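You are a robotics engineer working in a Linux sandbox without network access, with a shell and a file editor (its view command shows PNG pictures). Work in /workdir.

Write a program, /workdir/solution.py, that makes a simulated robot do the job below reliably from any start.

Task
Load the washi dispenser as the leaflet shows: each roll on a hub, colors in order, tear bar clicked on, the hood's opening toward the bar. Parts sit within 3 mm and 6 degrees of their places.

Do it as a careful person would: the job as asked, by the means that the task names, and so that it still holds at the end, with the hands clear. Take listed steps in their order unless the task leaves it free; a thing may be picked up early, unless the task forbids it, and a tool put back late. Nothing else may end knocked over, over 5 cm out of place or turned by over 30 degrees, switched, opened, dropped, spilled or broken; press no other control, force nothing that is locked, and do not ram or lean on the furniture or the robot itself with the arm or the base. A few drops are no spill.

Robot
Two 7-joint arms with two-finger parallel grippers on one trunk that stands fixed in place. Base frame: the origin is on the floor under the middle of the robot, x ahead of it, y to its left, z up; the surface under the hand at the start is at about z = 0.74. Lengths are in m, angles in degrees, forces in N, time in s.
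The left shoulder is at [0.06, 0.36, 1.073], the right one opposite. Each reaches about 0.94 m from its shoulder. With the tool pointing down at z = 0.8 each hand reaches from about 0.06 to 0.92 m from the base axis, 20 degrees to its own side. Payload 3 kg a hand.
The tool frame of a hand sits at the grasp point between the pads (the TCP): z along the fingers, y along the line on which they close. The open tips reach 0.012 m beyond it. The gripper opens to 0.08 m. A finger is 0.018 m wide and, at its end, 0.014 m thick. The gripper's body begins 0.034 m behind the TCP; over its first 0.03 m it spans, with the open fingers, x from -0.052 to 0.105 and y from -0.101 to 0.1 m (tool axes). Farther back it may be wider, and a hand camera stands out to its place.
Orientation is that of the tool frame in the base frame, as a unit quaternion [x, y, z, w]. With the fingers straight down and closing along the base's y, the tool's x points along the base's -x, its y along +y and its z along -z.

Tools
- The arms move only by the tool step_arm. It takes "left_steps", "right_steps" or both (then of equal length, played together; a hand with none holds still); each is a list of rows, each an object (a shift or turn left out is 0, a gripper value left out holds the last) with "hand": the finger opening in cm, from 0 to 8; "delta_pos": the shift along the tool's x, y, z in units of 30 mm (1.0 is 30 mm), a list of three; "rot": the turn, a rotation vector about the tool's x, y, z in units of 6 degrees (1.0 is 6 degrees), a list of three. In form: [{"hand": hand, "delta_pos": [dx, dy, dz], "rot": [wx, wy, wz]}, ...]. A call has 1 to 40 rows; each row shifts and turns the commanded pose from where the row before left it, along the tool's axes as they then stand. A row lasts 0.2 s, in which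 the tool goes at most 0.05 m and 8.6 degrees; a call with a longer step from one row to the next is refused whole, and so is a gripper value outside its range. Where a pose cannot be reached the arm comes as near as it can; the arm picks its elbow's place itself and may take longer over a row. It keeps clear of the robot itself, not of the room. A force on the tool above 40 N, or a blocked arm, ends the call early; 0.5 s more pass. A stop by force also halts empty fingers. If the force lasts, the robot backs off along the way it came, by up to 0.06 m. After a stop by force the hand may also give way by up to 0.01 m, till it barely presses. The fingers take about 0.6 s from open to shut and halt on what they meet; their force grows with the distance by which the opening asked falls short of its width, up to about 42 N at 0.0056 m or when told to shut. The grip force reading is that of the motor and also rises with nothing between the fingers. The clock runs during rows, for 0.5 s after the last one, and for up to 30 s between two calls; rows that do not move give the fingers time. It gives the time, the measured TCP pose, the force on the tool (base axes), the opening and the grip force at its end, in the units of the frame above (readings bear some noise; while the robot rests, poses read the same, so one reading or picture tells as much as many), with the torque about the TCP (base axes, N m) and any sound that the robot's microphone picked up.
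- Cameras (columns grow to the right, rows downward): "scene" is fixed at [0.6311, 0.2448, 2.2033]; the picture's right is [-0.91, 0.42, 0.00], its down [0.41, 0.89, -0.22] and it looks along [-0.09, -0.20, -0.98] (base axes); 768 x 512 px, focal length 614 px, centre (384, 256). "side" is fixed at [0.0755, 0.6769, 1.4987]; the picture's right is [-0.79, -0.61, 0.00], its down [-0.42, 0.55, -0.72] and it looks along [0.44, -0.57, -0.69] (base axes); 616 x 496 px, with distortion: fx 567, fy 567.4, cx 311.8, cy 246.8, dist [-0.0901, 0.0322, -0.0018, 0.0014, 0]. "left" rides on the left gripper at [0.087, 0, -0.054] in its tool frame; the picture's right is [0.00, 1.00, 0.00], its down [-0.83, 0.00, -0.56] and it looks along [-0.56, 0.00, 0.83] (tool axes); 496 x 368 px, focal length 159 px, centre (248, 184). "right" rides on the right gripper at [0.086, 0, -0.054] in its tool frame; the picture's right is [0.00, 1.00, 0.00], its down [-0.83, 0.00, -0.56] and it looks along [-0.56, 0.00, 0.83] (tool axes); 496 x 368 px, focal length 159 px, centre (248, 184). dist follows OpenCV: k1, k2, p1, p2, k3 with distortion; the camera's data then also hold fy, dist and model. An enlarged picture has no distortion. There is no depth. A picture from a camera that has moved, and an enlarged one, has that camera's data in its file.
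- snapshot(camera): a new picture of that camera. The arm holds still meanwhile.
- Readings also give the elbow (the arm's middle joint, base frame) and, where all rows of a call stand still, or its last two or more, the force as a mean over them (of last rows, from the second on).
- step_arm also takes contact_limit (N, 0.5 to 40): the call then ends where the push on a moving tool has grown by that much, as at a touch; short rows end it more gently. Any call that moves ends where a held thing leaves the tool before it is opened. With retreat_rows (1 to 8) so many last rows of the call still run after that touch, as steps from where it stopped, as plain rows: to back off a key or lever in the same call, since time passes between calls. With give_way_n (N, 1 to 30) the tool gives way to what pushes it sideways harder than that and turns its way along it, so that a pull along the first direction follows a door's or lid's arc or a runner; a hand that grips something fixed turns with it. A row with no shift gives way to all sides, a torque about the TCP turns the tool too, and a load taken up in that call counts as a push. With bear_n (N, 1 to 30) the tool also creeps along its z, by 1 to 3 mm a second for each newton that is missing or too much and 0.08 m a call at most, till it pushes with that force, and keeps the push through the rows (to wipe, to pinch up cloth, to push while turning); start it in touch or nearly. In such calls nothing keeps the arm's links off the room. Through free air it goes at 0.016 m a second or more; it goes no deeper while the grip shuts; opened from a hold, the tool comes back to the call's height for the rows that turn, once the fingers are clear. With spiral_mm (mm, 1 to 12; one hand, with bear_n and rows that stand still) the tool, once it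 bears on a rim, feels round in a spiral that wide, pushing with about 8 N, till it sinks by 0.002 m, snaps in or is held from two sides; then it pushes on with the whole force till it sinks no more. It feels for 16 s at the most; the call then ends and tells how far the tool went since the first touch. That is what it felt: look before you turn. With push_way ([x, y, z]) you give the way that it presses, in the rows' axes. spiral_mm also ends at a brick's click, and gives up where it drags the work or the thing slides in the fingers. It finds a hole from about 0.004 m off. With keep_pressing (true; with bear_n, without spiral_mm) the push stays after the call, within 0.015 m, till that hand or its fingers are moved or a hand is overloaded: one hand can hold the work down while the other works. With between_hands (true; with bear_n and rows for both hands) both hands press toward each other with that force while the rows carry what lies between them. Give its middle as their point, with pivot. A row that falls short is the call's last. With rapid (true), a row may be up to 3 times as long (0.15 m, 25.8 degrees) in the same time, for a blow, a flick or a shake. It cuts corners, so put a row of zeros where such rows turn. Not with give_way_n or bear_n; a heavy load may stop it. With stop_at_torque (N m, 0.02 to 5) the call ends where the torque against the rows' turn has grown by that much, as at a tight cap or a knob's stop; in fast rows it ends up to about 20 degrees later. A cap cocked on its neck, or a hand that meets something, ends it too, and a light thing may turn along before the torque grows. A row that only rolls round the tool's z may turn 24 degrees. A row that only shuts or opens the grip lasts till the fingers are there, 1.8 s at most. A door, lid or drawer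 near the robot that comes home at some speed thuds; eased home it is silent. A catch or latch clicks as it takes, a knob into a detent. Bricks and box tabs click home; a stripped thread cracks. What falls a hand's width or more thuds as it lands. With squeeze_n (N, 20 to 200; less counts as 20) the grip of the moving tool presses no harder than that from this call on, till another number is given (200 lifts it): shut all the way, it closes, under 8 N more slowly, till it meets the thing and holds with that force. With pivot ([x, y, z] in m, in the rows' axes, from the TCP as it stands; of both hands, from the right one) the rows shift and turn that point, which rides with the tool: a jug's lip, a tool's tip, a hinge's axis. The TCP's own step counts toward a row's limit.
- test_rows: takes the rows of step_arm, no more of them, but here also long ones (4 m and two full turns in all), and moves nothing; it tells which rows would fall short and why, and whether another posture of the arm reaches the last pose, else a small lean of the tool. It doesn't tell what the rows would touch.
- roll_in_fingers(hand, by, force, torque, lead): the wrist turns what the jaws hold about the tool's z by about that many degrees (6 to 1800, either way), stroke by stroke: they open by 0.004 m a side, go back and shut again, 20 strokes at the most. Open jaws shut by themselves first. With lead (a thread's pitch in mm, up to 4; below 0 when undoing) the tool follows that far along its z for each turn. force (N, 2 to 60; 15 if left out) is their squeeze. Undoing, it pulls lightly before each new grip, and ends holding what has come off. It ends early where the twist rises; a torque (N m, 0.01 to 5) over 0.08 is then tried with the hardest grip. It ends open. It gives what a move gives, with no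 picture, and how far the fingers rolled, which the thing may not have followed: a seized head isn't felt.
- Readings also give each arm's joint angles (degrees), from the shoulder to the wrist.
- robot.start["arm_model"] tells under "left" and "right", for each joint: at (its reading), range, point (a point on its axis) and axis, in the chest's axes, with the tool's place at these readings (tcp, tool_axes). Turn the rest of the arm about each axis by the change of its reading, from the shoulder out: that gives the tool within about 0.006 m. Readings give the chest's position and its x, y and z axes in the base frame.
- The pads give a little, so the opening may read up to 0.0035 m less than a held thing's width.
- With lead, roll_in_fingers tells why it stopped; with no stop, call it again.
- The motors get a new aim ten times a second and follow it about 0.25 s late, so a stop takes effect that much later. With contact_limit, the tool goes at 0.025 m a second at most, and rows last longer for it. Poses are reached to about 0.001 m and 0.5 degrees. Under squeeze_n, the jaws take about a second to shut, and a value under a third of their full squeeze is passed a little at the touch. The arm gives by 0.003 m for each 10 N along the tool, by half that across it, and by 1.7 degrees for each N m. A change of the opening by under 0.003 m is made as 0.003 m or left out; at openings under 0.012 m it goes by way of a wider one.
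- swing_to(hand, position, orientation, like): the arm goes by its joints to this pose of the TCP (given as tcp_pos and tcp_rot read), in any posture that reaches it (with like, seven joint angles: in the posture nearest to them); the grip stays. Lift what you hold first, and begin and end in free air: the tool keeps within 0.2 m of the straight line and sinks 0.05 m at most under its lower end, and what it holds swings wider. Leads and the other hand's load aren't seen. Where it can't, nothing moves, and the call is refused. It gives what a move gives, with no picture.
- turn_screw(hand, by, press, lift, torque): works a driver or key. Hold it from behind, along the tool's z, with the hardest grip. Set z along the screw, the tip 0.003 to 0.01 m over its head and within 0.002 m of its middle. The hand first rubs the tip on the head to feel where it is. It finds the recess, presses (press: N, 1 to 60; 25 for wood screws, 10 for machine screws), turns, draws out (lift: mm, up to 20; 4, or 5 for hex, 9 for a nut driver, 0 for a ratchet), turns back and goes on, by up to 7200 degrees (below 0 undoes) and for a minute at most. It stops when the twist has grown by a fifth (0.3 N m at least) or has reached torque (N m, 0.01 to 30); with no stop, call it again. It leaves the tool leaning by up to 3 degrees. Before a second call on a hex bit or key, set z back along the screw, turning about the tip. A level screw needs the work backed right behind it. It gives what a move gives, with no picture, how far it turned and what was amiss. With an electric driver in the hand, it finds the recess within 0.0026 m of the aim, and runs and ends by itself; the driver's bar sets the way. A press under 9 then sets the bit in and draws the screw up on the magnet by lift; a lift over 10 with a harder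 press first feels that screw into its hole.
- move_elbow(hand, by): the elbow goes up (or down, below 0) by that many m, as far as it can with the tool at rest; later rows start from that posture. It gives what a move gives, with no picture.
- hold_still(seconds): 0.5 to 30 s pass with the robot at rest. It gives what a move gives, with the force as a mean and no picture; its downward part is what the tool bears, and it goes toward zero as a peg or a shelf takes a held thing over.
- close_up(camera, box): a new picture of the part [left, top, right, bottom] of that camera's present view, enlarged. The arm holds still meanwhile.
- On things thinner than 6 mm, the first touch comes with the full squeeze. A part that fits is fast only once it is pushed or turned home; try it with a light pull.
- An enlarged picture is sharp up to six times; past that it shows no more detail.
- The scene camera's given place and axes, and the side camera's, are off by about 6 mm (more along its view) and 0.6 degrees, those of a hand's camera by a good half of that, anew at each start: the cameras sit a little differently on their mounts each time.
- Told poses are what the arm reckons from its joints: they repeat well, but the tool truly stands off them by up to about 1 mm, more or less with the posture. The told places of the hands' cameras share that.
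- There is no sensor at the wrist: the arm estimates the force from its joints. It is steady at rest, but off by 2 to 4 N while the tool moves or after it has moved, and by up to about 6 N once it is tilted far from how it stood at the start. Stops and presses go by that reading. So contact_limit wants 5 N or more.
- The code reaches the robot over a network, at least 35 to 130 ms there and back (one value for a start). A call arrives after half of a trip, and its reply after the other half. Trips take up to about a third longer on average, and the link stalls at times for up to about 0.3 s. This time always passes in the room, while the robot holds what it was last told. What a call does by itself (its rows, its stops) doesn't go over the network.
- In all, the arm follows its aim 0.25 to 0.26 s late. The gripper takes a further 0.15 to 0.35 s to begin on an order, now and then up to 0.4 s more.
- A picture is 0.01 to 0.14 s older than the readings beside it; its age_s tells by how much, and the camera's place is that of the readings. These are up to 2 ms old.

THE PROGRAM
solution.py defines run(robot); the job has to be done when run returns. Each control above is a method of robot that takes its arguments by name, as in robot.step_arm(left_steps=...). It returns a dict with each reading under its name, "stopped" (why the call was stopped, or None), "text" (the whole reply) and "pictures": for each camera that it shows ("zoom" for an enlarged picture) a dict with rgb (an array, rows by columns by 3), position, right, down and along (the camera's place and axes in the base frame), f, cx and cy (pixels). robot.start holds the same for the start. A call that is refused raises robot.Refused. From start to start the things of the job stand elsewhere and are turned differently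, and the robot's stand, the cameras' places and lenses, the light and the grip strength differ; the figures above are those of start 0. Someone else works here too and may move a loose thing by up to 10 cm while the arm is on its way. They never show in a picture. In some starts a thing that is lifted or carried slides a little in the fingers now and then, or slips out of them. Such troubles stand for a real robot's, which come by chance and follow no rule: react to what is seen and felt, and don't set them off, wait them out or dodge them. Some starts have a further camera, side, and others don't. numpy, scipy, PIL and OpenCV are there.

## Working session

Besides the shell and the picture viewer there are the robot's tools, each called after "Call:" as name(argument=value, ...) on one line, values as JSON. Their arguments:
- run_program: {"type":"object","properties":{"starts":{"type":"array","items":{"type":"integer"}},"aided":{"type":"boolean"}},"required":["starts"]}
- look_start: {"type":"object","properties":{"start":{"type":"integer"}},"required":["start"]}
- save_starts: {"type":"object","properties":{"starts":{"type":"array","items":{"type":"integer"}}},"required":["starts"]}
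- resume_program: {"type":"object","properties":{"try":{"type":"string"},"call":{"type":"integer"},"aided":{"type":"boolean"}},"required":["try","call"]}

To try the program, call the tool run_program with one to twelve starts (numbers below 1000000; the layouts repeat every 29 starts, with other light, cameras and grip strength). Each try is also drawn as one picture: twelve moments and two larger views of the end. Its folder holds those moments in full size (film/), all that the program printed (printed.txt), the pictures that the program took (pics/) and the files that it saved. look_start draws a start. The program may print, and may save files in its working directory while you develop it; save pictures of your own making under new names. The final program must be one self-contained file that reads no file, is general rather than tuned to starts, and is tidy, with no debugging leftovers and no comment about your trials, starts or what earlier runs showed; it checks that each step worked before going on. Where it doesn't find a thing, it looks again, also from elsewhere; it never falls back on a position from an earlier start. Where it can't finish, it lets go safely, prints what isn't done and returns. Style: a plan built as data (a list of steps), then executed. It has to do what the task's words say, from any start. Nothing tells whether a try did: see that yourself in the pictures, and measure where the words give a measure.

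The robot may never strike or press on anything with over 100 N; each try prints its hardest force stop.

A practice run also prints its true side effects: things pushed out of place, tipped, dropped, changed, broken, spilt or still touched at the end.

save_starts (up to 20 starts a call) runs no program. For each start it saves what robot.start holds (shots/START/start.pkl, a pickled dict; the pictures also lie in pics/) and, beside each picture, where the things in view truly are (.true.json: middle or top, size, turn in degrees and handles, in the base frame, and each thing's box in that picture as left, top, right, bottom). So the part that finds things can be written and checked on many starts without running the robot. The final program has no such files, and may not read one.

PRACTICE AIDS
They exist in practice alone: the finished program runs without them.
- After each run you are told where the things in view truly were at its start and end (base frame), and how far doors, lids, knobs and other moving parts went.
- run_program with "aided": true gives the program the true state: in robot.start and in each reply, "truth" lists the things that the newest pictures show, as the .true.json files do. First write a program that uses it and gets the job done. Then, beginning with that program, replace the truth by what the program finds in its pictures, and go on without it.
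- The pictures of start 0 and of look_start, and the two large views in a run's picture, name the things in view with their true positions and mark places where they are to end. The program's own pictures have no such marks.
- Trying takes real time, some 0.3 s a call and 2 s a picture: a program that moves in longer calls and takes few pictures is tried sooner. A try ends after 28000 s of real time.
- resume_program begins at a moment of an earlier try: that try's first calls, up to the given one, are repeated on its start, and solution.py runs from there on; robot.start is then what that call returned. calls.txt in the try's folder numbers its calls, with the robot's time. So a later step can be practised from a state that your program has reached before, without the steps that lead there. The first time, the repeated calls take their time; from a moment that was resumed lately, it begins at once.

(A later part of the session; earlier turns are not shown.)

```bash
cd /workdir; cat src/i_job.py
```

```text
# ---------------------------------------------------------------- the job

def worth_taking(choice):
    """An awkward grasp is used only when moving the part has not made it easier."""
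    return choice is not None and (choice.cost < EASY or len(choice.part.set_downs) > 0)


def seat_cost(bench, arm, part, seats, grasp):
    """The best of these seats on the base for a part held so: (cost, index)."""
    tools = bench.base.pose @ np.array(seats) @ grasp
    return bench.easiest(arm, tools, part.kind.widths[1], bench.obstacles(part, bench.base, *bench.rolls))


def hub_seats(grasp):
    """Poses of a hub in its roll's frame: on the board, or as deep as the fingertips allow."""
    tips = apply(grasp, finger_solids(34).corners)[:, 2].min()
    return shift(z=max(6.8 * MM, 9.6 * MM - tips)) @ ANY_SPIN


def insert_hub(bench, roll):
    """Lays the roll flat within reach and lowers a hub into it."""
    hubs = [hub for hub in bench.hubs if hub.pose is not None]
    require(roll, *(hubs or bench.hubs))
    grasps = [grasp for grasp in HUBS.grasps if angle(grasp[:3, 2], -UP) < 60]

    def seating(arm, grasp):
        return bench.easiest(arm, roll.pose @ hub_seats(grasp) @ grasp, HUBS.opening, bench.obstacles(roll, arm.load))

    def sequel(arm, grasp):
        return seating(arm, grasp)[0]

    if tilt(roll.pose) > 5 or (not roll.set_downs and max(sequel(arm, grasp_at(9.25)) for arm in bench.arms) > 4):
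        return ferry(bench, [roll])
    choice = bench.choose(hubs, bench.arms, grasps, sequel)
    if not worth_taking(choice):
        return ferry(bench, hubs)
    if not take(bench, choice, sequel, grasps):
        return
    arm, hub = choice.arm, choice.part
    seat = hub_seats(arm.grasp)[seating(arm, arm.grasp)[1]]
    lower(bench, arm, roll, seat, 0.02, [(0, 0, 0)], 3 * MM)
    hub.pose, roll.shape = None, ROLL_WITH_HUB_UP
    let_go(arm, HUBS.opening)
    view = inspect(bench, arm, roll)
    roll.shape, _ = recognise_roll([view], roll.pose)
    if roll.shape is ROLL:
        raise Trouble(f'the hub is not in {roll.name}')


def hang_roll(bench, roll):
    """Takes a roll with its hub, stands it on edge in the other hand and lowers it into its bay."""
    require(roll)
    if in_place(bench, roll, roll.pose, 7, 20):
        if confirm_mounted(bench, roll, look_from_both_sides(bench, roll, heading(bench.base.pose))):
            return
    grasps = [ROLL_FROM_ABOVE, ROLL_ON_EDGE]

    def sequel(arm, grasp):
        last = bench.other(arm) if grasp is ROLL_FROM_ABOVE else arm
        return seat_cost(bench, last, roll, [roll.seat], ROLL_ON_EDGE)[0]

    choice = bench.choose([roll], bench.arms, grasps, sequel)
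    if not worth_taking(choice):
        return ferry(bench, [roll])
    if not take(bench, choice, sequel, grasps):
        return
    arm = choice.arm
    if arm.grasp is ROLL_FROM_ABOVE:
        arm = hand_over(bench, arm, ROLL_ON_EDGE)
    lower(bench, arm, bench.base, roll.seat, 0.036, [(-1.1, 0, 19), (0.3, 0, 17), (0.3, 0, 0.3)], 4 * MM)
    let_go(arm, 0.052)
    confirm_mounted(bench, roll, [bench.look(arm, roll.shape.surroundings(roll.pose, 0.02))])


def turn_bar_over(bench, bar, views):
    """Gives a bar that lies on its side or back a quarter turn by passing it to the other hand."""
    def sequel(_, grasp):
        return abs(abs(grasp[0, 3]) - 0.03) / 0.015

    choice = bench.choose([bar], bench.arms, BAR_BY_ITS_FACES, sequel)
    if choice is None or not take(bench, choice, sequel, BAR_BY_ITS_FACES, views):
        raise Trouble('no hand can get at the tear bar')
    held = choice.arm.grasp
    face = bar_rolled(90 if held[2, 2] > 0.5 else 0)
    taker = hand_over(bench, choice.arm, face @ grasp_above(3, 0, held[0, 3] / MM - 60 * np.sign(held[0, 3])))
    set_down(bench, taker)


def click_bar(bench, bar):
    """Sets the tear bar on its two pegs and presses it home."""
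    require(bar)
    views = examine(bench, bar)
    if tilt(bar.pose) > 45:
        return turn_bar_over(bench, bar, views)
    seats = bar.seat @ BARS.spins

    def sequel(arm, grasp):
        return seat_cost(bench, arm, bar, seats, grasp)[0]

    choice = bench.choose([bar], bench.arms, [BAR_FROM_ABOVE], sequel)
    if not worth_taking(choice):
        return ferry(bench, [bar], views)
    if not take(bench, choice, sequel, [BAR_FROM_ABOVE], views):
        return
    arm = choice.arm
    seat = seats[seat_cost(bench, arm, bar, seats, arm.grasp)[1]]
    arm.sounds.clear()
    goal = lower(bench, arm, bench.base, seat, 0.012, [(0, 0, 0)], 5 * MM)
    for force in 32, 38:
        arm.feel(raised(goal, -0.015), force, step=0.001)
        arm.move(goal)
        if any(word in sound for sound in arm.sounds for word in ('snap', 'click')):
            break
    else:
        raise Trouble('the tear bar does not click')
    bar.mounted = True
    let_go(arm, 0.0155)


def put_hood_on(bench, hood):
    """Lowers the hood over the rolls, its opening toward the tear bar."""
    require(hood)
    views = examine(bench, hood)
    if in_place(bench, hood, hood.pose, 7, 20) and confirm_mounted(bench, hood, views):
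        return

    def sequel(arm, grasp):
        return seat_cost(bench, arm, hood, [hood.seat], grasp)[0]

    grasps = [grasp for grasp in HOODS.grasps if grasp[2, 0] > -0.4]  # from lower down, the hood hides the base
    choice = bench.choose([hood], bench.arms, grasps, sequel)
    if not worth_taking(choice):
        return ferry(bench, [hood], views)
    if not take(bench, choice, sequel, grasps, views):
        return
    lower(bench, choice.arm, bench.base, hood.seat, 0.06, [(0, 0, 12), (0, 0, -0.3)], 4.5 * MM)
    let_go(choice.arm, HOODS.opening)
    confirm_mounted(bench, hood, look_from_both_sides(bench, hood, heading(hood.pose) + 90))


def empty_hands(bench):
    """Sets down what an interrupted step left in a hand."""
    for arm in bench.arms:
        if arm.load:
            set_down(bench, arm)


def release(bench):
    """Where a load can't be taken anywhere: lowers it until it touches, and lets go."""
    for arm in bench.arms:
        if arm.load:
            arm.feel(raised(arm.pose, TABLE_Z + 0.012 - arm.pose[2, 3]))
            let_go(arm, arm.load.kind.opening)


def withdraw(bench):
    """After a mishap: notes it, frees empty fingers and draws the hands back."""
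    bench.up_to_date = False
    for arm in sorted(bench.arms, key=lambda arm: arm.load is not None):
        if arm.load and not holds(arm, arm.load.kind):
            arm.load = arm.grasp = None
        if arm.pose[2, 3] < TABLE_Z + 0.22:
            arm.mishaps.append(arm.pose)
            if not arm.load:
                arm.grip(min(arm.width + 0.006, 0.08))
            high = arm.pose[2, 3] > TABLE_Z + 0.11
            arm.send(arm.rows([arm.pose @ shift(z=-0.06) if high else hover(arm.pose, 0.07)], 0.02, 6.0))


def calibrate_cameras(bench):
    survey(bench, [BASES])
    for arm in bench.arms:
        if not arm.calibrated:
            calibrate_camera(bench, arm)


def clear_hands(bench):
    for arm in bench.arms:
        bench.park(arm)


Step = collections.namedtuple('Step', 'name action subjects done tries', defaults=[4])


def make_plan(bench):
    """The steps of the job, and those that end the work whether or not the job is done."""
    def mounting(name, action, part):
        return Step(name, action, [part], lambda: part.mounted, 8)

    emptying = Step('empty the hands', empty_hands, [], lambda: not bench.loads())
    job = [Step('find the board', find_board, [], lambda: bench.board is not None, 2),
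           Step('read the leaflet', read_leaflet, [], lambda: bench.leaflet is not None, 2),
           Step('calibrate the hand cameras', calibrate_cameras, [], lambda: all(a.calibrated for a in bench.arms)),
           emptying,
           Step('find the parts', survey, [], lambda: bench.up_to_date)]
    for roll in bench.rolls:
        job += [Step(f'put a hub into {roll.name}', insert_hub, [roll], lambda roll=roll: roll.shape is not ROLL, 12),
                mounting(f'hang {roll.name} in its bay', hang_roll, roll)]
    job += [mounting('click the tear bar on', click_bar, bench.bar),
            mounting('put the hood on', put_hood_on, bench.hood)]
    ending = [emptying, Step('let go', release, [], emptying.done),
              Step('take the hands away', clear_hands, [], lambda: all(arm.parked() for arm in bench.arms))]
    return job, ending


def execute(bench, plan, refused):
    """Always works on the first step that is not done, until one has used up its tries."""
    tries = collections.Counter()
    while (step := next((step for step in plan if not step.done()), None)) and tries[step.name] < step.tries:
        try:
            step.action(bench, *step.subjects)
        except (Trouble, refused) as trouble:
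            print(f'{step.name}: {trouble}')
            with contextlib.suppress(refused):
                withdraw(bench)
        tries[step.name] = 0 if step.done() else tries[step.name] + 1


def run(robot):
    bench = Bench(robot)
    job, ending = make_plan(bench)
    execute(bench, job, robot.Refused)
    for step in ending:
        execute(bench, [step], robot.Refused)
    undone = [step.name for step in job + ending[1:] if not step.done()]
    print('Not done: ' + '; '.join(undone) if undone else 'The dispenser is loaded.')
```

```bash
cd /workdir; cat src/h_handling.py src/e_parts.py
```

```text
# ---------------------------------------------------------------- handling

EASY = 9.0                  # the cost up to which a part is taken as it lies
WAITING = shift(z=-0.06)    # where a hand stands before it takes a part over


def holds(arm, kind):
    return kind.widths[0] < arm.width < kind.widths[1]


def take(bench, choice, sequel, grasps, earlier=()):
    """Picks a part up, after measuring it from close by."""
    part, arm, kind = choice.part, choice.arm, choice.part.kind
    for _ in range(4):
        tool = part.pose @ choice.spin @ choice.grasp
        bench.travel(arm, hover(tool), kind.opening, then=[tool])
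        inspect(bench, arm, part, earlier)
        choice = bench.choose([part], [arm], grasps, sequel, near=arm.pose)
        if choice is None:
            return False
        tool = part.pose @ choice.spin @ choice.grasp
        distance, turned = apart(hover(tool), arm.pose)
        if distance < 0.012 and turned < 10:
            break
    else:
        raise Trouble(f'the {part.name} looks different each time')
    arm.settle(hover(tool, 0.025))
    if arm.feel(tool) > 2.5 * MM:
        raise Trouble(f'the fingers met something on the way to the {part.name}')
    arm.settle(tool, 0.6 * MM)
    arm.grip(0, kind.squeeze)
    if not holds(arm, kind):
        raise Trouble(f'the fingers missed the {part.name}')
    arm.load, arm.grasp, part.mounted = part, choice.grasp, False
    if part.shape is ROLL_WITH_HUB_UP:
        part.shape = ROLL_ON_HUB
    arm.move(hover(arm.pose))
    return True


def measure_load(bench, arm):
    """Finds how the part now sits between the pads, where it may have slid or turned."""
    part = arm.load
    if not holds(arm, part.kind):
        raise Trouble(f'the {part.name} has left the fingers')
    view = bench.look(arm, part.shape.surroundings(part.pose, 0.01), part)
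    held = inverse(arm.grasp)
    rough = search(part.shape, [view], part.pose, 6, (3, 12, 1), arm.pose).pose
    slid = moved(held, change_between(held, inverse(arm.pose) @ rough) * [1, 0, 1, 0, 1, 0])
    belief = stiffness((1.5, 0.3, 1.5), (1.5, 3, 0.5), arm.pose)
    fit = likelier(*(refine(part.shape, [view], arm.pose @ start, belief) for start in (held, slid)))
    if fit.share < 0.6 * part.kind.least_share:
        raise Trouble(f'the {part.name} does not sit in the fingers as it should')
    part.pose, arm.grasp = fit.pose, inverse(fit.pose) @ arm.pose


def let_go(arm, opening):
    """Opens the fingers and draws them up and away."""
    arm.load = arm.grasp = None
    arm.grip(opening)
    arm.move(hover(arm.pose))


def resting_places(bench, part, rests):
    """Poses in which a part could be set down on the board, and their costs."""
    points, spot_costs = bench.free_spots(part)
    stale = [sum(np.linalg.norm(point[:2] - place[:2]) < 0.04 for place in part.set_downs) for point in points]
    corners, poses, costs = part.kind.shape.solids.corners, [], []
    for rest, rest_cost in rests:
        height = BOARD_Z - apply(rest, corners)[:, 2].min()
        for point, cost in zip(points, spot_costs + np.multiply(stale, 3)):
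            poses.append(shift(*point[:2], height) @ turns('z', *range(0, 360, 15)) @ rest)
            costs.append(np.full(len(poses[-1]), cost + rest_cost))
    poses, costs = np.concatenate(poses), np.concatenate(costs)
    bounds = part.kind.shape.bulk.corners
    inside = bench.margin_on_board(apply(poses, bounds)).min(axis=-1) > 0.006
    return poses[inside], costs[inside]


def resting_place(bench, arm, part, grasp, places):
    """The best of these places for a part held so: (cost, pose)."""
    poses, costs = places
    tools, obstacles = poses @ grasp, bench.obstacles(part)

    def crowding(i):
        gap = gap_to(obstacles, part.shape.bulk, poses[i]) / MM
        return bench.crowding(tools[i], part.kind.opening, obstacles) + 3 * ramp(gap, 25, 6) if gap > 6 else np.inf

    cost, i = lightest(costs + bench.effort(arm, tools, part.kind.opening), crowding)
    return cost, None if i is None else poses[i]


def set_down(bench, arm):
    """Lays what a hand holds on a free spot of the board."""
    part = arm.load
    as_it_hangs = (FINGERS_DOWN @ inverse(arm.grasp)) * [1, 1, 1, 0] + np.diag([0, 0, 0, 1])
    places = resting_places(bench, part, [*part.kind.rests, (as_it_hangs, 12)])
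    _, place = resting_place(bench, arm, part, arm.grasp, places)
    if place is None:
        raise Trouble(f'there is no place for the {part.name}')
    bench.travel(arm, hover(place @ arm.grasp), then=[place @ arm.grasp])
    with contextlib.suppress(Trouble):
        measure_load(bench, arm)
    arm.settle(hover(place @ arm.grasp, 0.04), 2 * MM)
    if arm.feel(raised(place @ arm.grasp, -0.3 * MM)) > 12 * MM:
        raise Trouble(f'the {part.name} met something on its way down')
    if part.shape is ROLL_ON_HUB and tilt(part.pose) < 45:
        part.shape = ROLL_WITH_HUB_UP
    part.set_downs += (part.middle(),)
    let_go(arm, part.kind.opening)
    if part.shape.turned:
        settled = min(part.kind.guesses, key=lambda pose: angle(pose[:3, 2], part.pose[:3, 2]))
        part.pose[:3, :3] = settled[:3, :3]
    inspect(bench, arm, part, millimetres=10)


def carry_off(bench, parts, earlier=()):
    """Moves one of these parts to where it lies well, by the very fingertips if need be; tells whether it could."""
    kind = parts[0].kind
    places = resting_places(bench, parts[0], kind.rests)

    def sequel(arm, grasp):
        return resting_place(bench, arm, parts[0], grasp, places)[0]

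    shallow = [grasp @ shift(z=-3.5 * MM) for grasp in kind.grasps]
    for grasps, limit in (kind.grasps, EASY), (kind.grasps + shallow, np.inf):
        choice = bench.choose(parts, bench.arms, grasps, sequel)
        if choice is not None and choice.cost < limit and take(bench, choice, sequel, grasps, earlier):
            set_down(bench, choice.arm)
            return True
    return False


def ferry(bench, parts, earlier=()):
    """Moves one of these parts to where both hands can get at it, or else what lies in its way."""
    def gap(other):
        return min(gap_to([(other.shape.bulk, other.pose)], part.shape.bulk, part.pose) for part in parts)

    if not carry_off(bench, parts, earlier):
        loose = [part for part in bench.parts if part.kind.grasps and part.pose is not None and not part.mounted]
        neighbours = sorted((part for part in loose if part not in parts and gap(part) < 0.07), key=gap)
        if not any(carry_off(bench, [part]) for part in neighbours):
            raise Trouble(f'no hand can get at the {parts[0].name}')


def meeting_place(bench, giver, grasp, opening):
    """Where a part is best passed on to the other hand, so that the two hands form a V over the board."""
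    part, taker = giver.load, bench.other(giver)
    backs = -giver.grasp[:3, 2], -grasp[:3, 2]
    up, left = unit(backs[0] + backs[1]), giver.sign * unit(backs[0] - backs[1])
    meeting = shift(*part.shape.middle)
    meeting[:3, :3] = np.column_stack([np.cross(left, up), left, up])
    points, spot_costs = bench.free_spots(part)
    options = box(range(len(points)), (0.12, 0.16), either_way(0, 15, 30))
    poses = np.array([shift(*points[int(i)] + height * UP) @ turn('z', yaw) for i, height, yaw in options])
    poses = poses @ inverse(meeting)
    costs = spot_costs[options[:, 0].astype(int)] / 2 + options[:, 1] / 0.04 + (options[:, 2] / 30) ** 2
    obstacles, holds_at = bench.obstacles(part), ((giver, giver.grasp), (taker, grasp), (taker, grasp @ WAITING))
    _, i = lightest(costs + sum(arm.strain(poses @ hold) + arm.ill_luck(poses @ hold) for arm, hold in holds_at),
                    lambda i: sum(bench.crowding(poses[i] @ hold, opening, obstacles) for _, hold in holds_at))
    if i is None:
        raise Trouble('the hands have no place to meet')
    return poses[i]


def hand_over(bench, giver, grasp):
    """Passes a part to the other hand, which takes it with this grasp; gives that hand."""
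    part, taker, opening = giver.load, bench.other(giver), giver.load.kind.opening + 0.005
    bench.travel(giver, meeting_place(bench, giver, grasp, opening) @ giver.grasp)
    measure_load(bench, giver)
    if gap_to(giver.hand(), PALM, part.pose @ grasp) < 3 * MM:
        raise Trouble(f'the {part.name} has turned too far in the fingers')
    bench.travel(taker, part.pose @ grasp @ WAITING, opening, then=[part.pose @ grasp], alone=False)
    view = bench.look(taker, part.shape.surroundings(part.pose, 0.01), part)
    fit = search(part.shape, [view], part.pose, 5, (2, 2, 2))
    if fit.share < 0.7 * part.kind.least_share:
        raise Trouble(f'the other hand does not see the {part.name}')
    gap = gap_to(giver.hand()[:1], finger_solids(round(opening / MM)), part.pose @ grasp)
    for clearance in 3 * MM, 4.5 * MM:
        hold = raised(grasp, min(gap - clearance, 0))
        taker.settle(fit.pose @ hold @ shift(z=-0.04))
        if taker.feel(fit.pose @ hold) < 3 * MM:
            break
    else:
        raise Trouble('the hands met too early')
    taker.settle(fit.pose @ hold, 0.6 * MM)
    taker.grip(0, part.kind.squeeze)
    if not holds(taker, part.kind):
        raise Trouble(f'the other hand missed the {part.name}')
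    taker.load, taker.grasp, giver.load, giver.grasp = part, hold, None, None
    giver.grip(opening)
    giver.move(giver.pose @ shift(z=-0.08))
    return taker


def vantage(bench, arm, fixture, seat, height):
    """A tool pose near this height over the seat, from which the load does not hide the seat."""
    part, place, obstacles = arm.load, fixture.pose @ seat, bench.obstacles(arm.load)
    points = apply(fixture.pose, fixture.shape.points[::6])
    points = points[part.shape.bulk.distance(apply(inverse(place), points)) < 0.02]
    offsets = box(*[np.linspace(-0.14, 0.14, 15)] * 2, (0, 0.04))
    tools = np.array([shift(*offset + height * UP) for offset in offsets]) @ place @ arm.grasp
    lens = arm.lens.behind([(solids, inverse(arm.pose) @ pose)
                            for solids, pose in [*arm.hand(), (part.shape.solids, part.pose)]])
    shown = np.array([lens.sees(apply(inverse(tool), points)).mean() for tool in tools])

    def crowding(i):
        gap = gap_to(obstacles, part.shape.bulk, tools[i] @ inverse(arm.grasp))
        return bench.crowding(tools[i], arm.width, obstacles) if gap > 0.01 else np.inf

    _, i = lightest(np.linalg.norm(offsets, axis=1) / 0.04 + 10 * ramp(shown, 0.7, 0.2) + arm.strain(tools), crowding)
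    if i is None:
        raise Trouble(f'the {arm.side} arm has no place to look from')
    return tools[i]


def line_up(bench, arm, fixture, seat, height):
    """Measures the fixture, then the load, and brings the load to this height over its seat."""
    part = arm.load
    bench.travel(arm, vantage(bench, arm, fixture, seat, height + 0.02))
    track(bench, fixture, [bench.look(arm, part.shape.surroundings(fixture.pose @ seat, 0.025))])
    bench.travel(arm, raised(fixture.pose @ seat @ arm.grasp, height + 0.02), then=[fixture.pose @ seat @ arm.grasp])
    for _ in range(3):
        measure_load(bench, arm)
        seated = fixture.pose @ seat @ arm.grasp
        if bench.crowding(seated, arm.width, bench.obstacles(part, fixture, *bench.rolls)) == np.inf:
            raise Trouble(f'the {part.name} has turned too far in the fingers')
        near = apart(arm.pose, raised(seated, height))[0] < 3 * MM
        arm.settle(raised(seated, height))
        if near:
            break


def lower(bench, arm, fixture, seat, height, stages, tolerance):
    """Lowers the load into its seat through these shifts (mm), and lines it up again whenever it is stopped."""
    for _ in range(3):
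        line_up(bench, arm, fixture, seat, height)
        goal, above, axes = fixture.pose @ seat @ arm.grasp, arm.pose, turn('z', heading(fixture.pose))
        if all(arm.feel(shift(*apply(axes, stage) * MM) @ goal) < tolerance for stage in stages):
            return goal
        arm.move(above)
    raise Trouble(f'the {arm.load.name} does not go into its place')


# ---------------------------------------------------------------- the parts

def grasp_at(z, pitch=0.0, x=0.0):
    """The tool in a part's frame when the pads hold it at this place (mm), just above their tips."""
    return tool_at([x * MM, 0, z * MM], 0, pitch) @ shift(z=-6.5 * MM)


def grasp_above(z, pitch=0.0, x=0.0):
    """The grasp whose lowest finger corner stays at this height (mm)."""
    return grasp_at(z + 5.5 * np.cos(np.radians(pitch)) + 9 * abs(np.sin(np.radians(pitch))), pitch, x)


def either_way(*degrees):
    return sorted({sign * value for value in degrees for sign in both(1)})


def lying(height, tilt_degrees, count):
    """Poses at this height (mm) over the table with this tilt, in so many headings."""
    return list(shift(z=TABLE_Z + height * MM) @ turns('z', *np.arange(count) * 360 / count) @ turn('x', tilt_degrees))


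def tumbled(heights, tilts):
    """Poses of a round part at all these heights and tilts."""
    return [pose for height in heights for degrees in tilts
            for pose in lying(height, degrees, max(round(24 * np.sin(np.radians(degrees))), 1))]


def bar_rolled(degrees):
    return shift(z=4.5 * MM) @ turn('x', degrees) @ shift(z=-4.5 * MM)


@dataclasses.dataclass(eq=False)
class Kind:
    """How a sort of part is found and held."""
    shape: Shape
    likeness: object            # what makes it stand out from above ...
    patch: tuple                # ... as a patch of this length, width and height over the table (mm)
    guesses: list               # the ways it usually lies
    doubt: tuple                # how far a first fit may be turned off, about the part's axes (degrees)
    least_share: float          # the share of its edges that a right fit finds ...
    sure_share: float           # ... and that a wrong one does not
    spins: object = ()          # the turns that leave it as it was
    grasps: list = ()
    opening: float = 0.0
    widths: tuple = ()          # the range of openings with the part between the pads
    squeeze: float = 40.0
    rests: list = ()            # how it may be set down, with the cost of each way
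    after_a_fall: list = ()     # further ways it may lie


ANY_SPIN = turns('z', *range(0, 360, 6))
ROLL_FROM_ABOVE = grasp_above(1)
ROLL_ON_EDGE = tool_at([0, 0, -10 * MM], 180, -90) @ shift(z=-4 * MM)
HUB_BY_ITS_AXLE = [turn('y', -90) @ turn('z', yaw) @ grasp_at(0) for yaw in both(90)]
BAR_FROM_ABOVE = grasp_above(3.5)
BAR_BY_ITS_FACES = [bar_rolled(degrees) @ grasp_above(2.5, 0, x)
                    for degrees in (-90, 90, 180) for x in either_way(15, 30, 45, 60)]
HUB_TILTS = 0, 31, 55, 79, 105, 130, 163

BASES = Kind(
    BASE, mintness, patch=(190, 90, 30), guesses=lying(5, 0, 72) + lying(13, 0, 72),
    doubt=(2, 2, 3), least_share=0.27, sure_share=0.33)
ROLLS = Kind(
    ROLL, vividness, patch=(50, 50, 22), guesses=lying(17, 0, 1) + lying(17, 17, 8) + lying(32, 90, 16),
    doubt=(10, 10, 1), least_share=0.45, sure_share=0.7, spins=ANY_SPIN,
    grasps=[grasp_above(-5, pitch) for pitch in either_way(0, 15, 30, 45, 60, 75)],
    opening=0.056, widths=(0.041, 0.048), squeeze=30,
    rests=[(turn('y', a), abs(a) / 8) for a in either_way(0, 30)],
    after_a_fall=tumbled((18, 32, 47, 62), (0, 20, 38, 56, 73, 90)))
HUBS = Kind(
    HUB, oddness, patch=(30, 30, 25), guesses=tumbled((15, 23.5, 30), HUB_TILTS),
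    doubt=(25, 25, 1), least_share=0.43, sure_share=0.56, spins=ANY_SPIN,
    grasps=[grasp_at(9.25, pitch) for pitch in either_way(0, 15, 30, 45, 56)]
    + [grasp_at(5, pitch) for pitch in either_way(70, 85, 100, 115)]
    + [grasp_at(-3, pitch) for pitch in either_way(90, 105, 120, 140, 160)] + HUB_BY_ITS_AXLE,
    opening=0.044, widths=(0.025, 0.037), squeeze=25,
    rests=[(turn('y', a), abs(a) / 15) for a in either_way(31, 79, 110)],
    after_a_fall=tumbled((42, 56, 70), HUB_TILTS))
BARS = Kind(
    BAR, whiteness, patch=(164, 12, 20),
    guesses=lying(12, 0, 90)[:45] + [pose @ bar_rolled(90) for pose in lying(14, 0, 90)],
    doubt=(8, 7, 3), least_share=0.28, sure_share=0.36, spins=turns('z', 0, 180),
    grasps=[grasp_above(3, pitch, x) for pitch in either_way(0, 15, 30) for x in either_way(0, 30, 55)],
    opening=0.023, widths=(0.008, 0.0145), squeeze=42,
    rests=[(bar_rolled(a), abs(a) / 15) for a in either_way(0, 90)])
HOODS = Kind(
    HOOD, mintness, patch=(42, 16, 75), guesses=lying(7, 0, 72)[:36],
    doubt=(9, 9, 4), least_share=0.22, sure_share=0.3, spins=turns('z', 0),
    grasps=[turn('z', yaw) @ grasp_above(59.5, pitch) for yaw in (0, 180) for pitch in either_way(0, 15, 30)],
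    opening=0.025, widths=(0.008, 0.0145), squeeze=42, rests=[(np.eye(4), 0)])


@dataclasses.dataclass(eq=False)
class Part:
    name: str
    kind: Kind
    seat: object = None         # its place in the frame of the dispenser's base
    pose: object = None         # None while it isn't found
    shape: Shape = None
    hue: float = 0.0            # of a roll: the colour that its bay asks for
    seen_hue: float = 0.0
    mounted: bool = False
    set_downs: tuple = ()       # where it has been laid down

    def __post_init__(self):
        self.shape = self.kind.shape

    def middle(self):
        return apply(self.pose, self.shape.middle)
```

```bash
cd /workdir; cat src/f_bench.py src/d_arm.py
```

```text
# ---------------------------------------------------------------- the bench, and moving over it

HOVER = 0.055
Choice = collections.namedtuple('Choice', 'cost part arm grasp spin')


def hover(tools, height=HOVER):
    """Poses that far above these, along a way on which the open fingers pass what lies between them."""
    closing = tools[..., :3, 1]
    result = np.array(tools)
    result[..., :3, 3] += height * unit(UP - closing[..., 2:] * closing)
    return result


def lightest(costs, surcharge):
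    """The least sum of a known cost and a surcharge that is dear to work out: (sum, index)."""
    best = np.inf, None
    for i in np.argsort(costs):
        if costs[i] >= best[0]:
            break
        total = costs[i] + surcharge(i)
        if total < best[0]:
            best = total, i
    return best


def gap_to(obstacles, solids, pose):
    back = inverse(pose)
    return min((solids.gap(other, back @ place) for other, place in obstacles), default=1.0)


class Bench:
    """What is known of the things on the table, and where a hand can go among them."""

    def __init__(self, robot):
        self.arms = [Arm(robot, 'left'), Arm(robot, 'right')]
        self.board = self.leaflet = None
        self.base = Part('base', BASES)
        self.rolls = [Part(f'roll {number}', ROLLS, bay) for number, bay in enumerate(BAYS, 1)]
        self.hubs = [Part('hub', HUBS) for _ in BAYS]
        self.bar = Part('tear bar', BARS, shift(0, RAIL_Y * MM, RAIL_Z * MM))
        self.hood = Part('hood', HOODS, shift(0, AXLE_Y * MM, (PLATE_Z + 0.7) * MM))
        self.parts = [self.base, *self.rolls, self.hood, self.bar, *self.hubs]
        self.surveys, self.up_to_date = 0, False

    def other(self, arm):
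        return self.arms[1 - self.arms.index(arm)]

    def loads(self):
        return [arm.load for arm in self.arms if arm.load]

    def place_base(self, pose):
        self.base.pose = on_board(pose)
        for part in self.parts:
            if part.mounted:
                part.pose = self.base.pose @ part.seat

    def things(self, but):
        fixtures = [(BOARD, self.board), (LEAFLET, self.leaflet)]
        return [(shape, pose) for shape, pose in fixtures + [(p.shape, p.pose) for p in self.parts if p not in but]
                if pose is not None]

    def obstacles(self, *but):
        return [(shape.bulk, pose) for shape, pose in self.things(but)]

    def focus(self, view, *subjects):
        """The view with everything but the subjects standing in its way. The clear hood does so only in a hand."""
        things = self.things(subjects if self.hood in self.loads() else [*subjects, self.hood])
        return view.behind([(shape.solids, pose) for shape, pose in things if shape is not BOARD])

    def look(self, arm, points, *subjects):
        return self.focus(arm.look(points, self.other(arm)), *subjects)

    def margin_on_board(self, points):
        """How far inside the board's outline these points lie."""
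        local = apply(inverse(self.board), points)
        return np.minimum(BOARD_X * MM - np.abs(local[..., 0]), BOARD_Y * MM - np.abs(local[..., 1]))

    def height(self, points):
        """The height of these points over the board or the table."""
        return points[..., 2] - np.where(self.margin_on_board(points) > -2 * MM, BOARD_Z, TABLE_Z)

    def sunk(self, part):
        """How far a part seems to lie below what it rests on, as it does when an arm's told pose is off."""
        corners = apply(part.pose, part.shape.solids.corners)
        floor = np.where(self.margin_on_board(corners) > 3 * MM, BOARD_Z, TABLE_Z)
        return np.clip((floor - corners[:, 2]).max(), 0, 5 * MM)

    def effort(self, arm, tools, opening):
        """The cost of coming down to these tool poses, as far as it doesn't depend on things nearby."""
        lean, slant = angle(tools[:, :3, 2], -UP), 90 - angle(tools[:, :3, 1], UP)
        costs = np.maximum(arm.strain(tools), arm.strain(hover(tools))) + (lean / 30) ** 2 + (slant / 9) ** 2
        for solids, least in ((finger_solids(round(opening / MM)), 1.2 * MM), (PALM, 6 * MM)):
            costs[self.height(apply(tools, solids.corners)).min(axis=-1) < least] = np.inf
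        return np.where(lean < 62, costs + arm.ill_luck(tools), np.inf)

    @staticmethod
    def crowding(tool, opening, obstacles):
        """The cost of how near the hand comes to other things; infinite where it could touch them."""
        cost = 0
        for solids, least, ample in ((finger_solids(round(opening / MM)), 1.5, 8), (PALM, 5, 20)):
            gap = gap_to(obstacles, solids, tool) / MM
            if gap < least:
                return np.inf
            cost += 4 * ramp(gap, ample, least) ** 2
        return cost

    def easiest(self, arm, tools, opening, obstacles, costs=0.0):
        """Of these tool poses, the one that is best to go to: (cost, index)."""
        return lightest(costs + self.effort(arm, tools, opening), lambda i: self.crowding(tools[i], opening, obstacles))

    def choose(self, parts, arms, grasps, sequel, near=None):
        """The best way to take one of the parts, counting the cost of what is to follow; None if there is none."""
        choices = []
        for arm, grasp in itertools.product(arms, grasps):
            follow_up = None
            for part in parts:
                tools = raised(part.pose, self.sunk(part)) @ part.kind.spins @ grasp
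                costs = 0.0 if near is None else angle(tools[:, :3, 0], near[:3, 0]) / 15
                cost, i = self.easiest(arm, tools, part.kind.opening, self.obstacles(part), costs)
                if i is not None:
                    follow_up = sequel(arm, grasp) if follow_up is None else follow_up
                    choices.append(Choice(cost + follow_up, part, arm, grasp, part.kind.spins[i]))
        return min((choice for choice in choices if choice.cost < np.inf), key=lambda choice: choice.cost, default=None)

    def free_spots(self, *but):
        """Places on the board with room around them, best where both arms reach: (points, costs)."""
        points = apply(self.board, box(np.arange(-340, 341, 20), np.arange(-110, 111, 20), [4]) * MM)
        room = self.margin_on_board(points) + 0.01
        for solids, pose in self.obstacles(*but):
            room = np.minimum(room, solids.distance(apply(inverse(pose), points)))
        costs = np.where(room > 0.028, 5 * ramp(room, 0.075, 0.028) ** 2, np.inf)
        for arm in self.arms:
            costs += np.minimum(arm.strain(np.array([tool_at(point + 0.05 * UP) for point in points])), 8)
        best = np.argsort(costs)[:24]
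        return points[best], costs[best]

    @staticmethod
    def routes(arm, goal):
        if np.linalg.norm((goal - arm.pose)[:2, 3]) < 0.015 and apart(arm.pose, goal)[1] < 10:
            yield [goal]
        for height in TABLE_Z + np.array([0.13, 0.19, 0.27]):
            up, over = (raised(pose, max(height - pose[2, 3], 0)) for pose in (arm.pose, goal))
            yield [up, over, goal]
            middle = (up[:3, 3] + over[:3, 3]) / 2
            for yaw in heading(goal @ FINGERS_DOWN), 0:
                yield [up, tool_at([min(middle[0], 0.5), middle[1], max(middle[2], height)], yaw), over, goal]

    def travel(self, arm, goal, opening=None, then=(), alone=True):
        """Takes a hand to the goal over everything on the table, with the other arm out of the way."""
        if alone:
            self.park(self.other(arm))
        obstacles = self.obstacles(arm.load) + self.other(arm).hand()
        bodies = [(finger_solids(round(max(opening or 0, arm.width) / MM)), np.eye(4)), (PALM, np.eye(4))]
        bodies += [(arm.load.shape.bulk, inverse(arm.grasp))] if arm.load else []

        def gap(tool):
            return min(gap_to(obstacles, solids, tool @ place) for solids, place in bodies)

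        needed = min(0.015, gap(arm.pose) - 2 * MM, gap(goal) - 2 * MM)
        routes = [(path, arm.poses_along(path, 0.02, 8.0)) for path in self.routes(arm, goal)]
        for path, poses in sorted(routes, key=lambda route: np.sum(arm.strain(route[1]) > 6)):
            if all(gap(pose) >= needed for pose in poses) and arm.can_follow([*path, *then]):
                return arm.move(*path, opening=opening)
        if arm.wound() and goal is not arm.rest and not arm.parked():
            self.park(arm)
            return self.travel(arm, goal, opening, then, alone)
        arm.mishaps.append(goal)
        raise Trouble(f'the {arm.side} arm has no way to its goal')

    def park(self, arm):
        if not arm.parked():
            self.travel(arm, arm.rest, alone=False)
        for _ in range(3):
            if arm.wound():
                arm.unwind()

    def go_and_see(self, arm, target, yaw):
        """Brings a hand camera to where it looks down on the target, as nearly along this yaw as it can."""
        options = box(range(-90, 91, 15), either_way(0, 12, 24), either_way(0, 15))
        views = np.array([tool_at(target, yaw + turned, pitch) @ turn('x', roll) for turned, pitch, roll in options])
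        distances = np.array([0.11, 0.15, 0.2])
        tools = np.concatenate([views @ shift(0.02, 0, -distance) for distance in distances])
        costs = np.add.outer(distances / 0.04, (options[:, 0] / 25) ** 2).ravel()
        costs[apply(tools, finger_solids(80).corners)[..., 2].min(axis=-1) < BOARD_Z + 0.09] = np.inf
        _, i = self.easiest(arm, tools, 0.08, self.obstacles(), costs)
        if i is None:
            raise Trouble(f'the {arm.side} arm has no place to look from')
        self.travel(arm, tools[i], 0.08)


# ---------------------------------------------------------------- arms

UPPER_ARM, FOREARM, FOREARM_BEND = 0.3266, 0.3928, np.radians(12.1)
WRIST_OFFSET, WRIST_TO_TCP = 0.088, 0.2104
TWIST_RANGE = (-209, 119)
ROW_SHIFT, ROW_TURN, MAX_ROWS = 0.03, 6.0, 40


class Arm:
    """One arm with its gripper and camera. Moves start from the measured pose."""

    def __init__(self, robot, side):
        self.robot, self.side = robot, side
        self.sign = 1 if side == 'left' else -1
        self.shoulder = np.add(robot.start['arm_model'][side]['point'][1], robot.start['chest position'])
        self.load = self.grasp = None
        self.sounds, self.mishaps = [], []
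        self.read(robot.start)
        self.lens = View(robot.start['pictures'][side], np.eye(4)).within(self.pose)
        self.correction, self.calibrated = np.eye(4), False
        self.rest = tool_at([0.55, self.sign * 0.6, TABLE_Z + 0.31])

    def read(self, reply):
        self.pose = shift(*reply[self.side + '_tcp_pos'])
        self.pose[:3, :3] = Rotation.from_quat(reply[self.side + '_tcp_rot']).as_matrix()
        self.width = reply[self.side + '_width']
        self.joints = reply[self.side + '_joint angles']
        self.stopped = reply.get('stopped')
        self.sounds += [line for line in reply.get('text', '').splitlines() if line.startswith('heard')]
        if self.load:
            self.load.pose = self.pose @ inverse(self.grasp)

    def posture(self, poses):
        """With the elbow up: the span from shoulder to wrist, the bend of the wrist and its last joint's angle."""
        x, y, z = (poses[..., :3, i] for i in range(3))
        knuckle = poses[..., :3, 3] - WRIST_TO_TCP * z
        forearm = knuckle - self.shoulder
        for _ in range(5):
            out = unit(forearm - np.sum(forearm * z, axis=-1, keepdims=True) * z)
            line = knuckle - WRIST_OFFSET * out - self.shoulder
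            span = np.linalg.norm(line, axis=-1)
            cosine = (FOREARM ** 2 + span ** 2 - UPPER_ARM ** 2) / (2 * FOREARM * span)
            slope = np.arcsin(line[..., 2] / span) - np.arccos(np.clip(cosine, -1, 1)) - FOREARM_BEND
            forearm = unit(line * [1, 1, 0]) * np.cos(slope)[..., None] + UP * np.sin(slope)[..., None]
        twist = self.sign * np.degrees(np.arctan2(-np.sum(out * y, axis=-1), -np.sum(out * x, axis=-1)))
        middle = np.mean(TWIST_RANGE)
        return span, angle(forearm, z), middle + wrap(twist - middle)

    def strain(self, poses):
        """The cost of holding the tool at these poses; infinite where they are out of reach."""
        span, bend, twist = self.posture(poses)
        to_other_arm = apply(poses, [0, 0, -WRIST_TO_TCP]) - self.shoulder * [1, -1, 1]
        # What must not get too small: its value, its least, what is ample, and the cost at the least.
        margins = [(UPPER_ARM + FOREARM - span, 0.003, 0.05, 3.6),
                   (span, 0.21, 0.28, 4),
                   (bend, 8, 30, 3.5),
                   (np.minimum(twist - TWIST_RANGE[0], TWIST_RANGE[1] - twist), 6, 40, 2.3),
                   (np.linalg.norm(to_other_arm[..., :2], axis=-1), 0.24, 0.38, 6)]
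        return sum(np.where(value > least, cost * ramp(value, ample, least) ** 2, np.inf)
                   for value, least, ample, cost in margins)

    def ill_luck(self, poses):
        """A surcharge on poses like those at which something has gone wrong."""
        costs = np.zeros(len(poses))
        for mishap in self.mishaps:
            near = np.linalg.norm(poses[:, :3, 3] - mishap[:3, 3], axis=-1) < 0.09
            turned = Rotation.from_matrix(mishap[:3, :3].T @ poses[:, :3, :3]).magnitude()
            costs += near * (0.7 + 2.3 * np.exp(-(turned / 0.4) ** 2))
        return costs

    def _angles(self, pose, twist=None):
        """A pose's yaw, wound the way that keeps the last joint within its range, and its lean after that."""
        yaw = heading(swing(pose[:3, 2], -UP) @ pose @ FINGERS_DOWN)
        lean = turn('z', -yaw) @ pose @ FINGERS_DOWN
        twist = self.posture(pose)[2] if twist is None else twist
        line = pose[:3, 3] - self.shoulder
        expected = self.sign * twist + np.degrees(np.arctan2(line[1], line[0]))
        return Rotation.from_matrix(lean[:3, :3]).as_rotvec(), expected + wrap(yaw - expected)

    def poses_along(self, path, step, swivel):
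        poses = [self.pose]
        lean, yaw = self._angles(self.pose, self.joints[6])
        for goal in path:
            start = poses[-1]
            goal_lean, goal_yaw = self._angles(goal)
            distance, turned = apart(start, goal)
            if distance < 0.15 and turned < 20:
                goal_yaw = yaw + wrap(goal_yaw - yaw)
            turned = np.hypot(goal_yaw - yaw, np.degrees(np.linalg.norm(goal_lean - lean))) * 1.1
            count = int(np.ceil(max(distance / step, turned / swivel, 1)))
            for t in np.arange(1, count + 1) / count:
                turning = turn('z', yaw + t * (goal_yaw - yaw)) @ spin(lean + t * (goal_lean - lean))
                poses.append(shift(*(start[:3, 3] + t * (goal[:3, 3] - start[:3, 3]))) @ turning @ FINGERS_DOWN)
            lean, yaw = goal_lean, goal_yaw
        return np.array(poses)

    def rows(self, path, step, swivel):
        poses = self.poses_along(path, step, swivel)
        return [{'delta_pos': (change[:3, 3] / ROW_SHIFT).tolist(),
                 'rot': (Rotation.from_matrix(change[:3, :3]).as_rotvec(degrees=True) / ROW_TURN).tolist()}
                for change in inverse(poses[:-1]) @ poses[1:]]

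    def can_follow(self, path):
        try:
            reply = self.robot.test_rows(**{self.side + '_steps': self.rows(path, 0.2, 30)[:MAX_ROWS]})
        except self.robot.Refused:
            return False
        return 'every row is in reach' in reply['text']

    def send(self, rows, **options):
        for first in range(0, len(rows), MAX_ROWS):
            self.read(self.robot.step_arm(**{self.side + '_steps': rows[first:first + MAX_ROWS]}, **options))
            if self.stopped:
                break

    def move(self, *path, opening=None):
        """Goes along the path through free air, more gently with a load."""
        rows = self.rows(path, 0.03 if self.load else 0.045, 8.0)
        if opening is not None:
            rows[0]['hand'] = 100 * opening
        self.send(rows)
        distance, turned = apart(self.pose, path[-1])
        if self.stopped or distance > 0.02 or turned > 5:
            raise Trouble(f'the {self.side} arm did not get where it was sent ({self.stopped})')

    def wound(self):
        """The shoulder's first and third joints can wind against each other until one is at its end."""
        return abs(self.joints[2]) > 40

    def unwind(self):
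        """Swings back into the usual posture. At the place of rest that hardly moves the hand."""
        line = self.pose[:3, 3] - self.shoulder
        usual = [-self.sign * np.degrees(np.arctan2(line[1], line[0])), 0, 0, 120, 0, 60, self.posture(self.pose)[2]]
        self.read(self.robot.swing_to(hand=self.side, position=self.pose[:3, 3].tolist(), like=np.array(usual).tolist(),
                                      orientation=Rotation.from_matrix(self.pose[:3, :3]).as_quat().tolist()))

    def settle(self, goal, within=0.4 * MM):
        """Closes in on a pose nearby."""
        for _ in range(3):
            distance, turned = apart(self.pose, goal)
            if distance > within or turned > 0.35:
                self.move(goal)

    def feel(self, goal, force=8.0, step=0.005):
        """Goes slowly toward the goal until it touches something; tells how far short it ended."""
        self.send(self.rows([goal], step, 3.0), contact_limit=force)
        return apart(self.pose, goal)[0]

    def grip(self, opening, force=200):
        self.send([{'hand': 100 * opening}], squeeze_n=force)
        return self.width

    def parked(self):
        return apart(self.pose, self.rest)[0] < 0.02

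    def hand(self):
        return [(finger_solids(round(self.width / MM)), self.pose), (PALM, self.pose)]

    def look(self, points, other):
        """A view from the hand camera, enlarged to show these points (if any); the other hand may be in it."""
        size = self.lens.size
        seen = np.array([[0, 0], size])
        if points is not None:
            camera = self.pose @ self.lens.pose @ self.correction
            seen = np.clip(self.lens.project(apply(self.lens.pose @ inverse(camera), points)), 0, size)
        half = size / 2 * np.clip(np.max(np.ptp(seen, axis=0) / size), 1 / 6, 1)
        middle = np.clip((seen.min(axis=0) + seen.max(axis=0)) / 2, half, size - half)
        reply = self.robot.close_up(camera=self.side, box=np.concatenate([middle - half, middle + half]).tolist())
        return View(reply['pictures']['zoom'], self.correction, self.hand() + other.hand())
```

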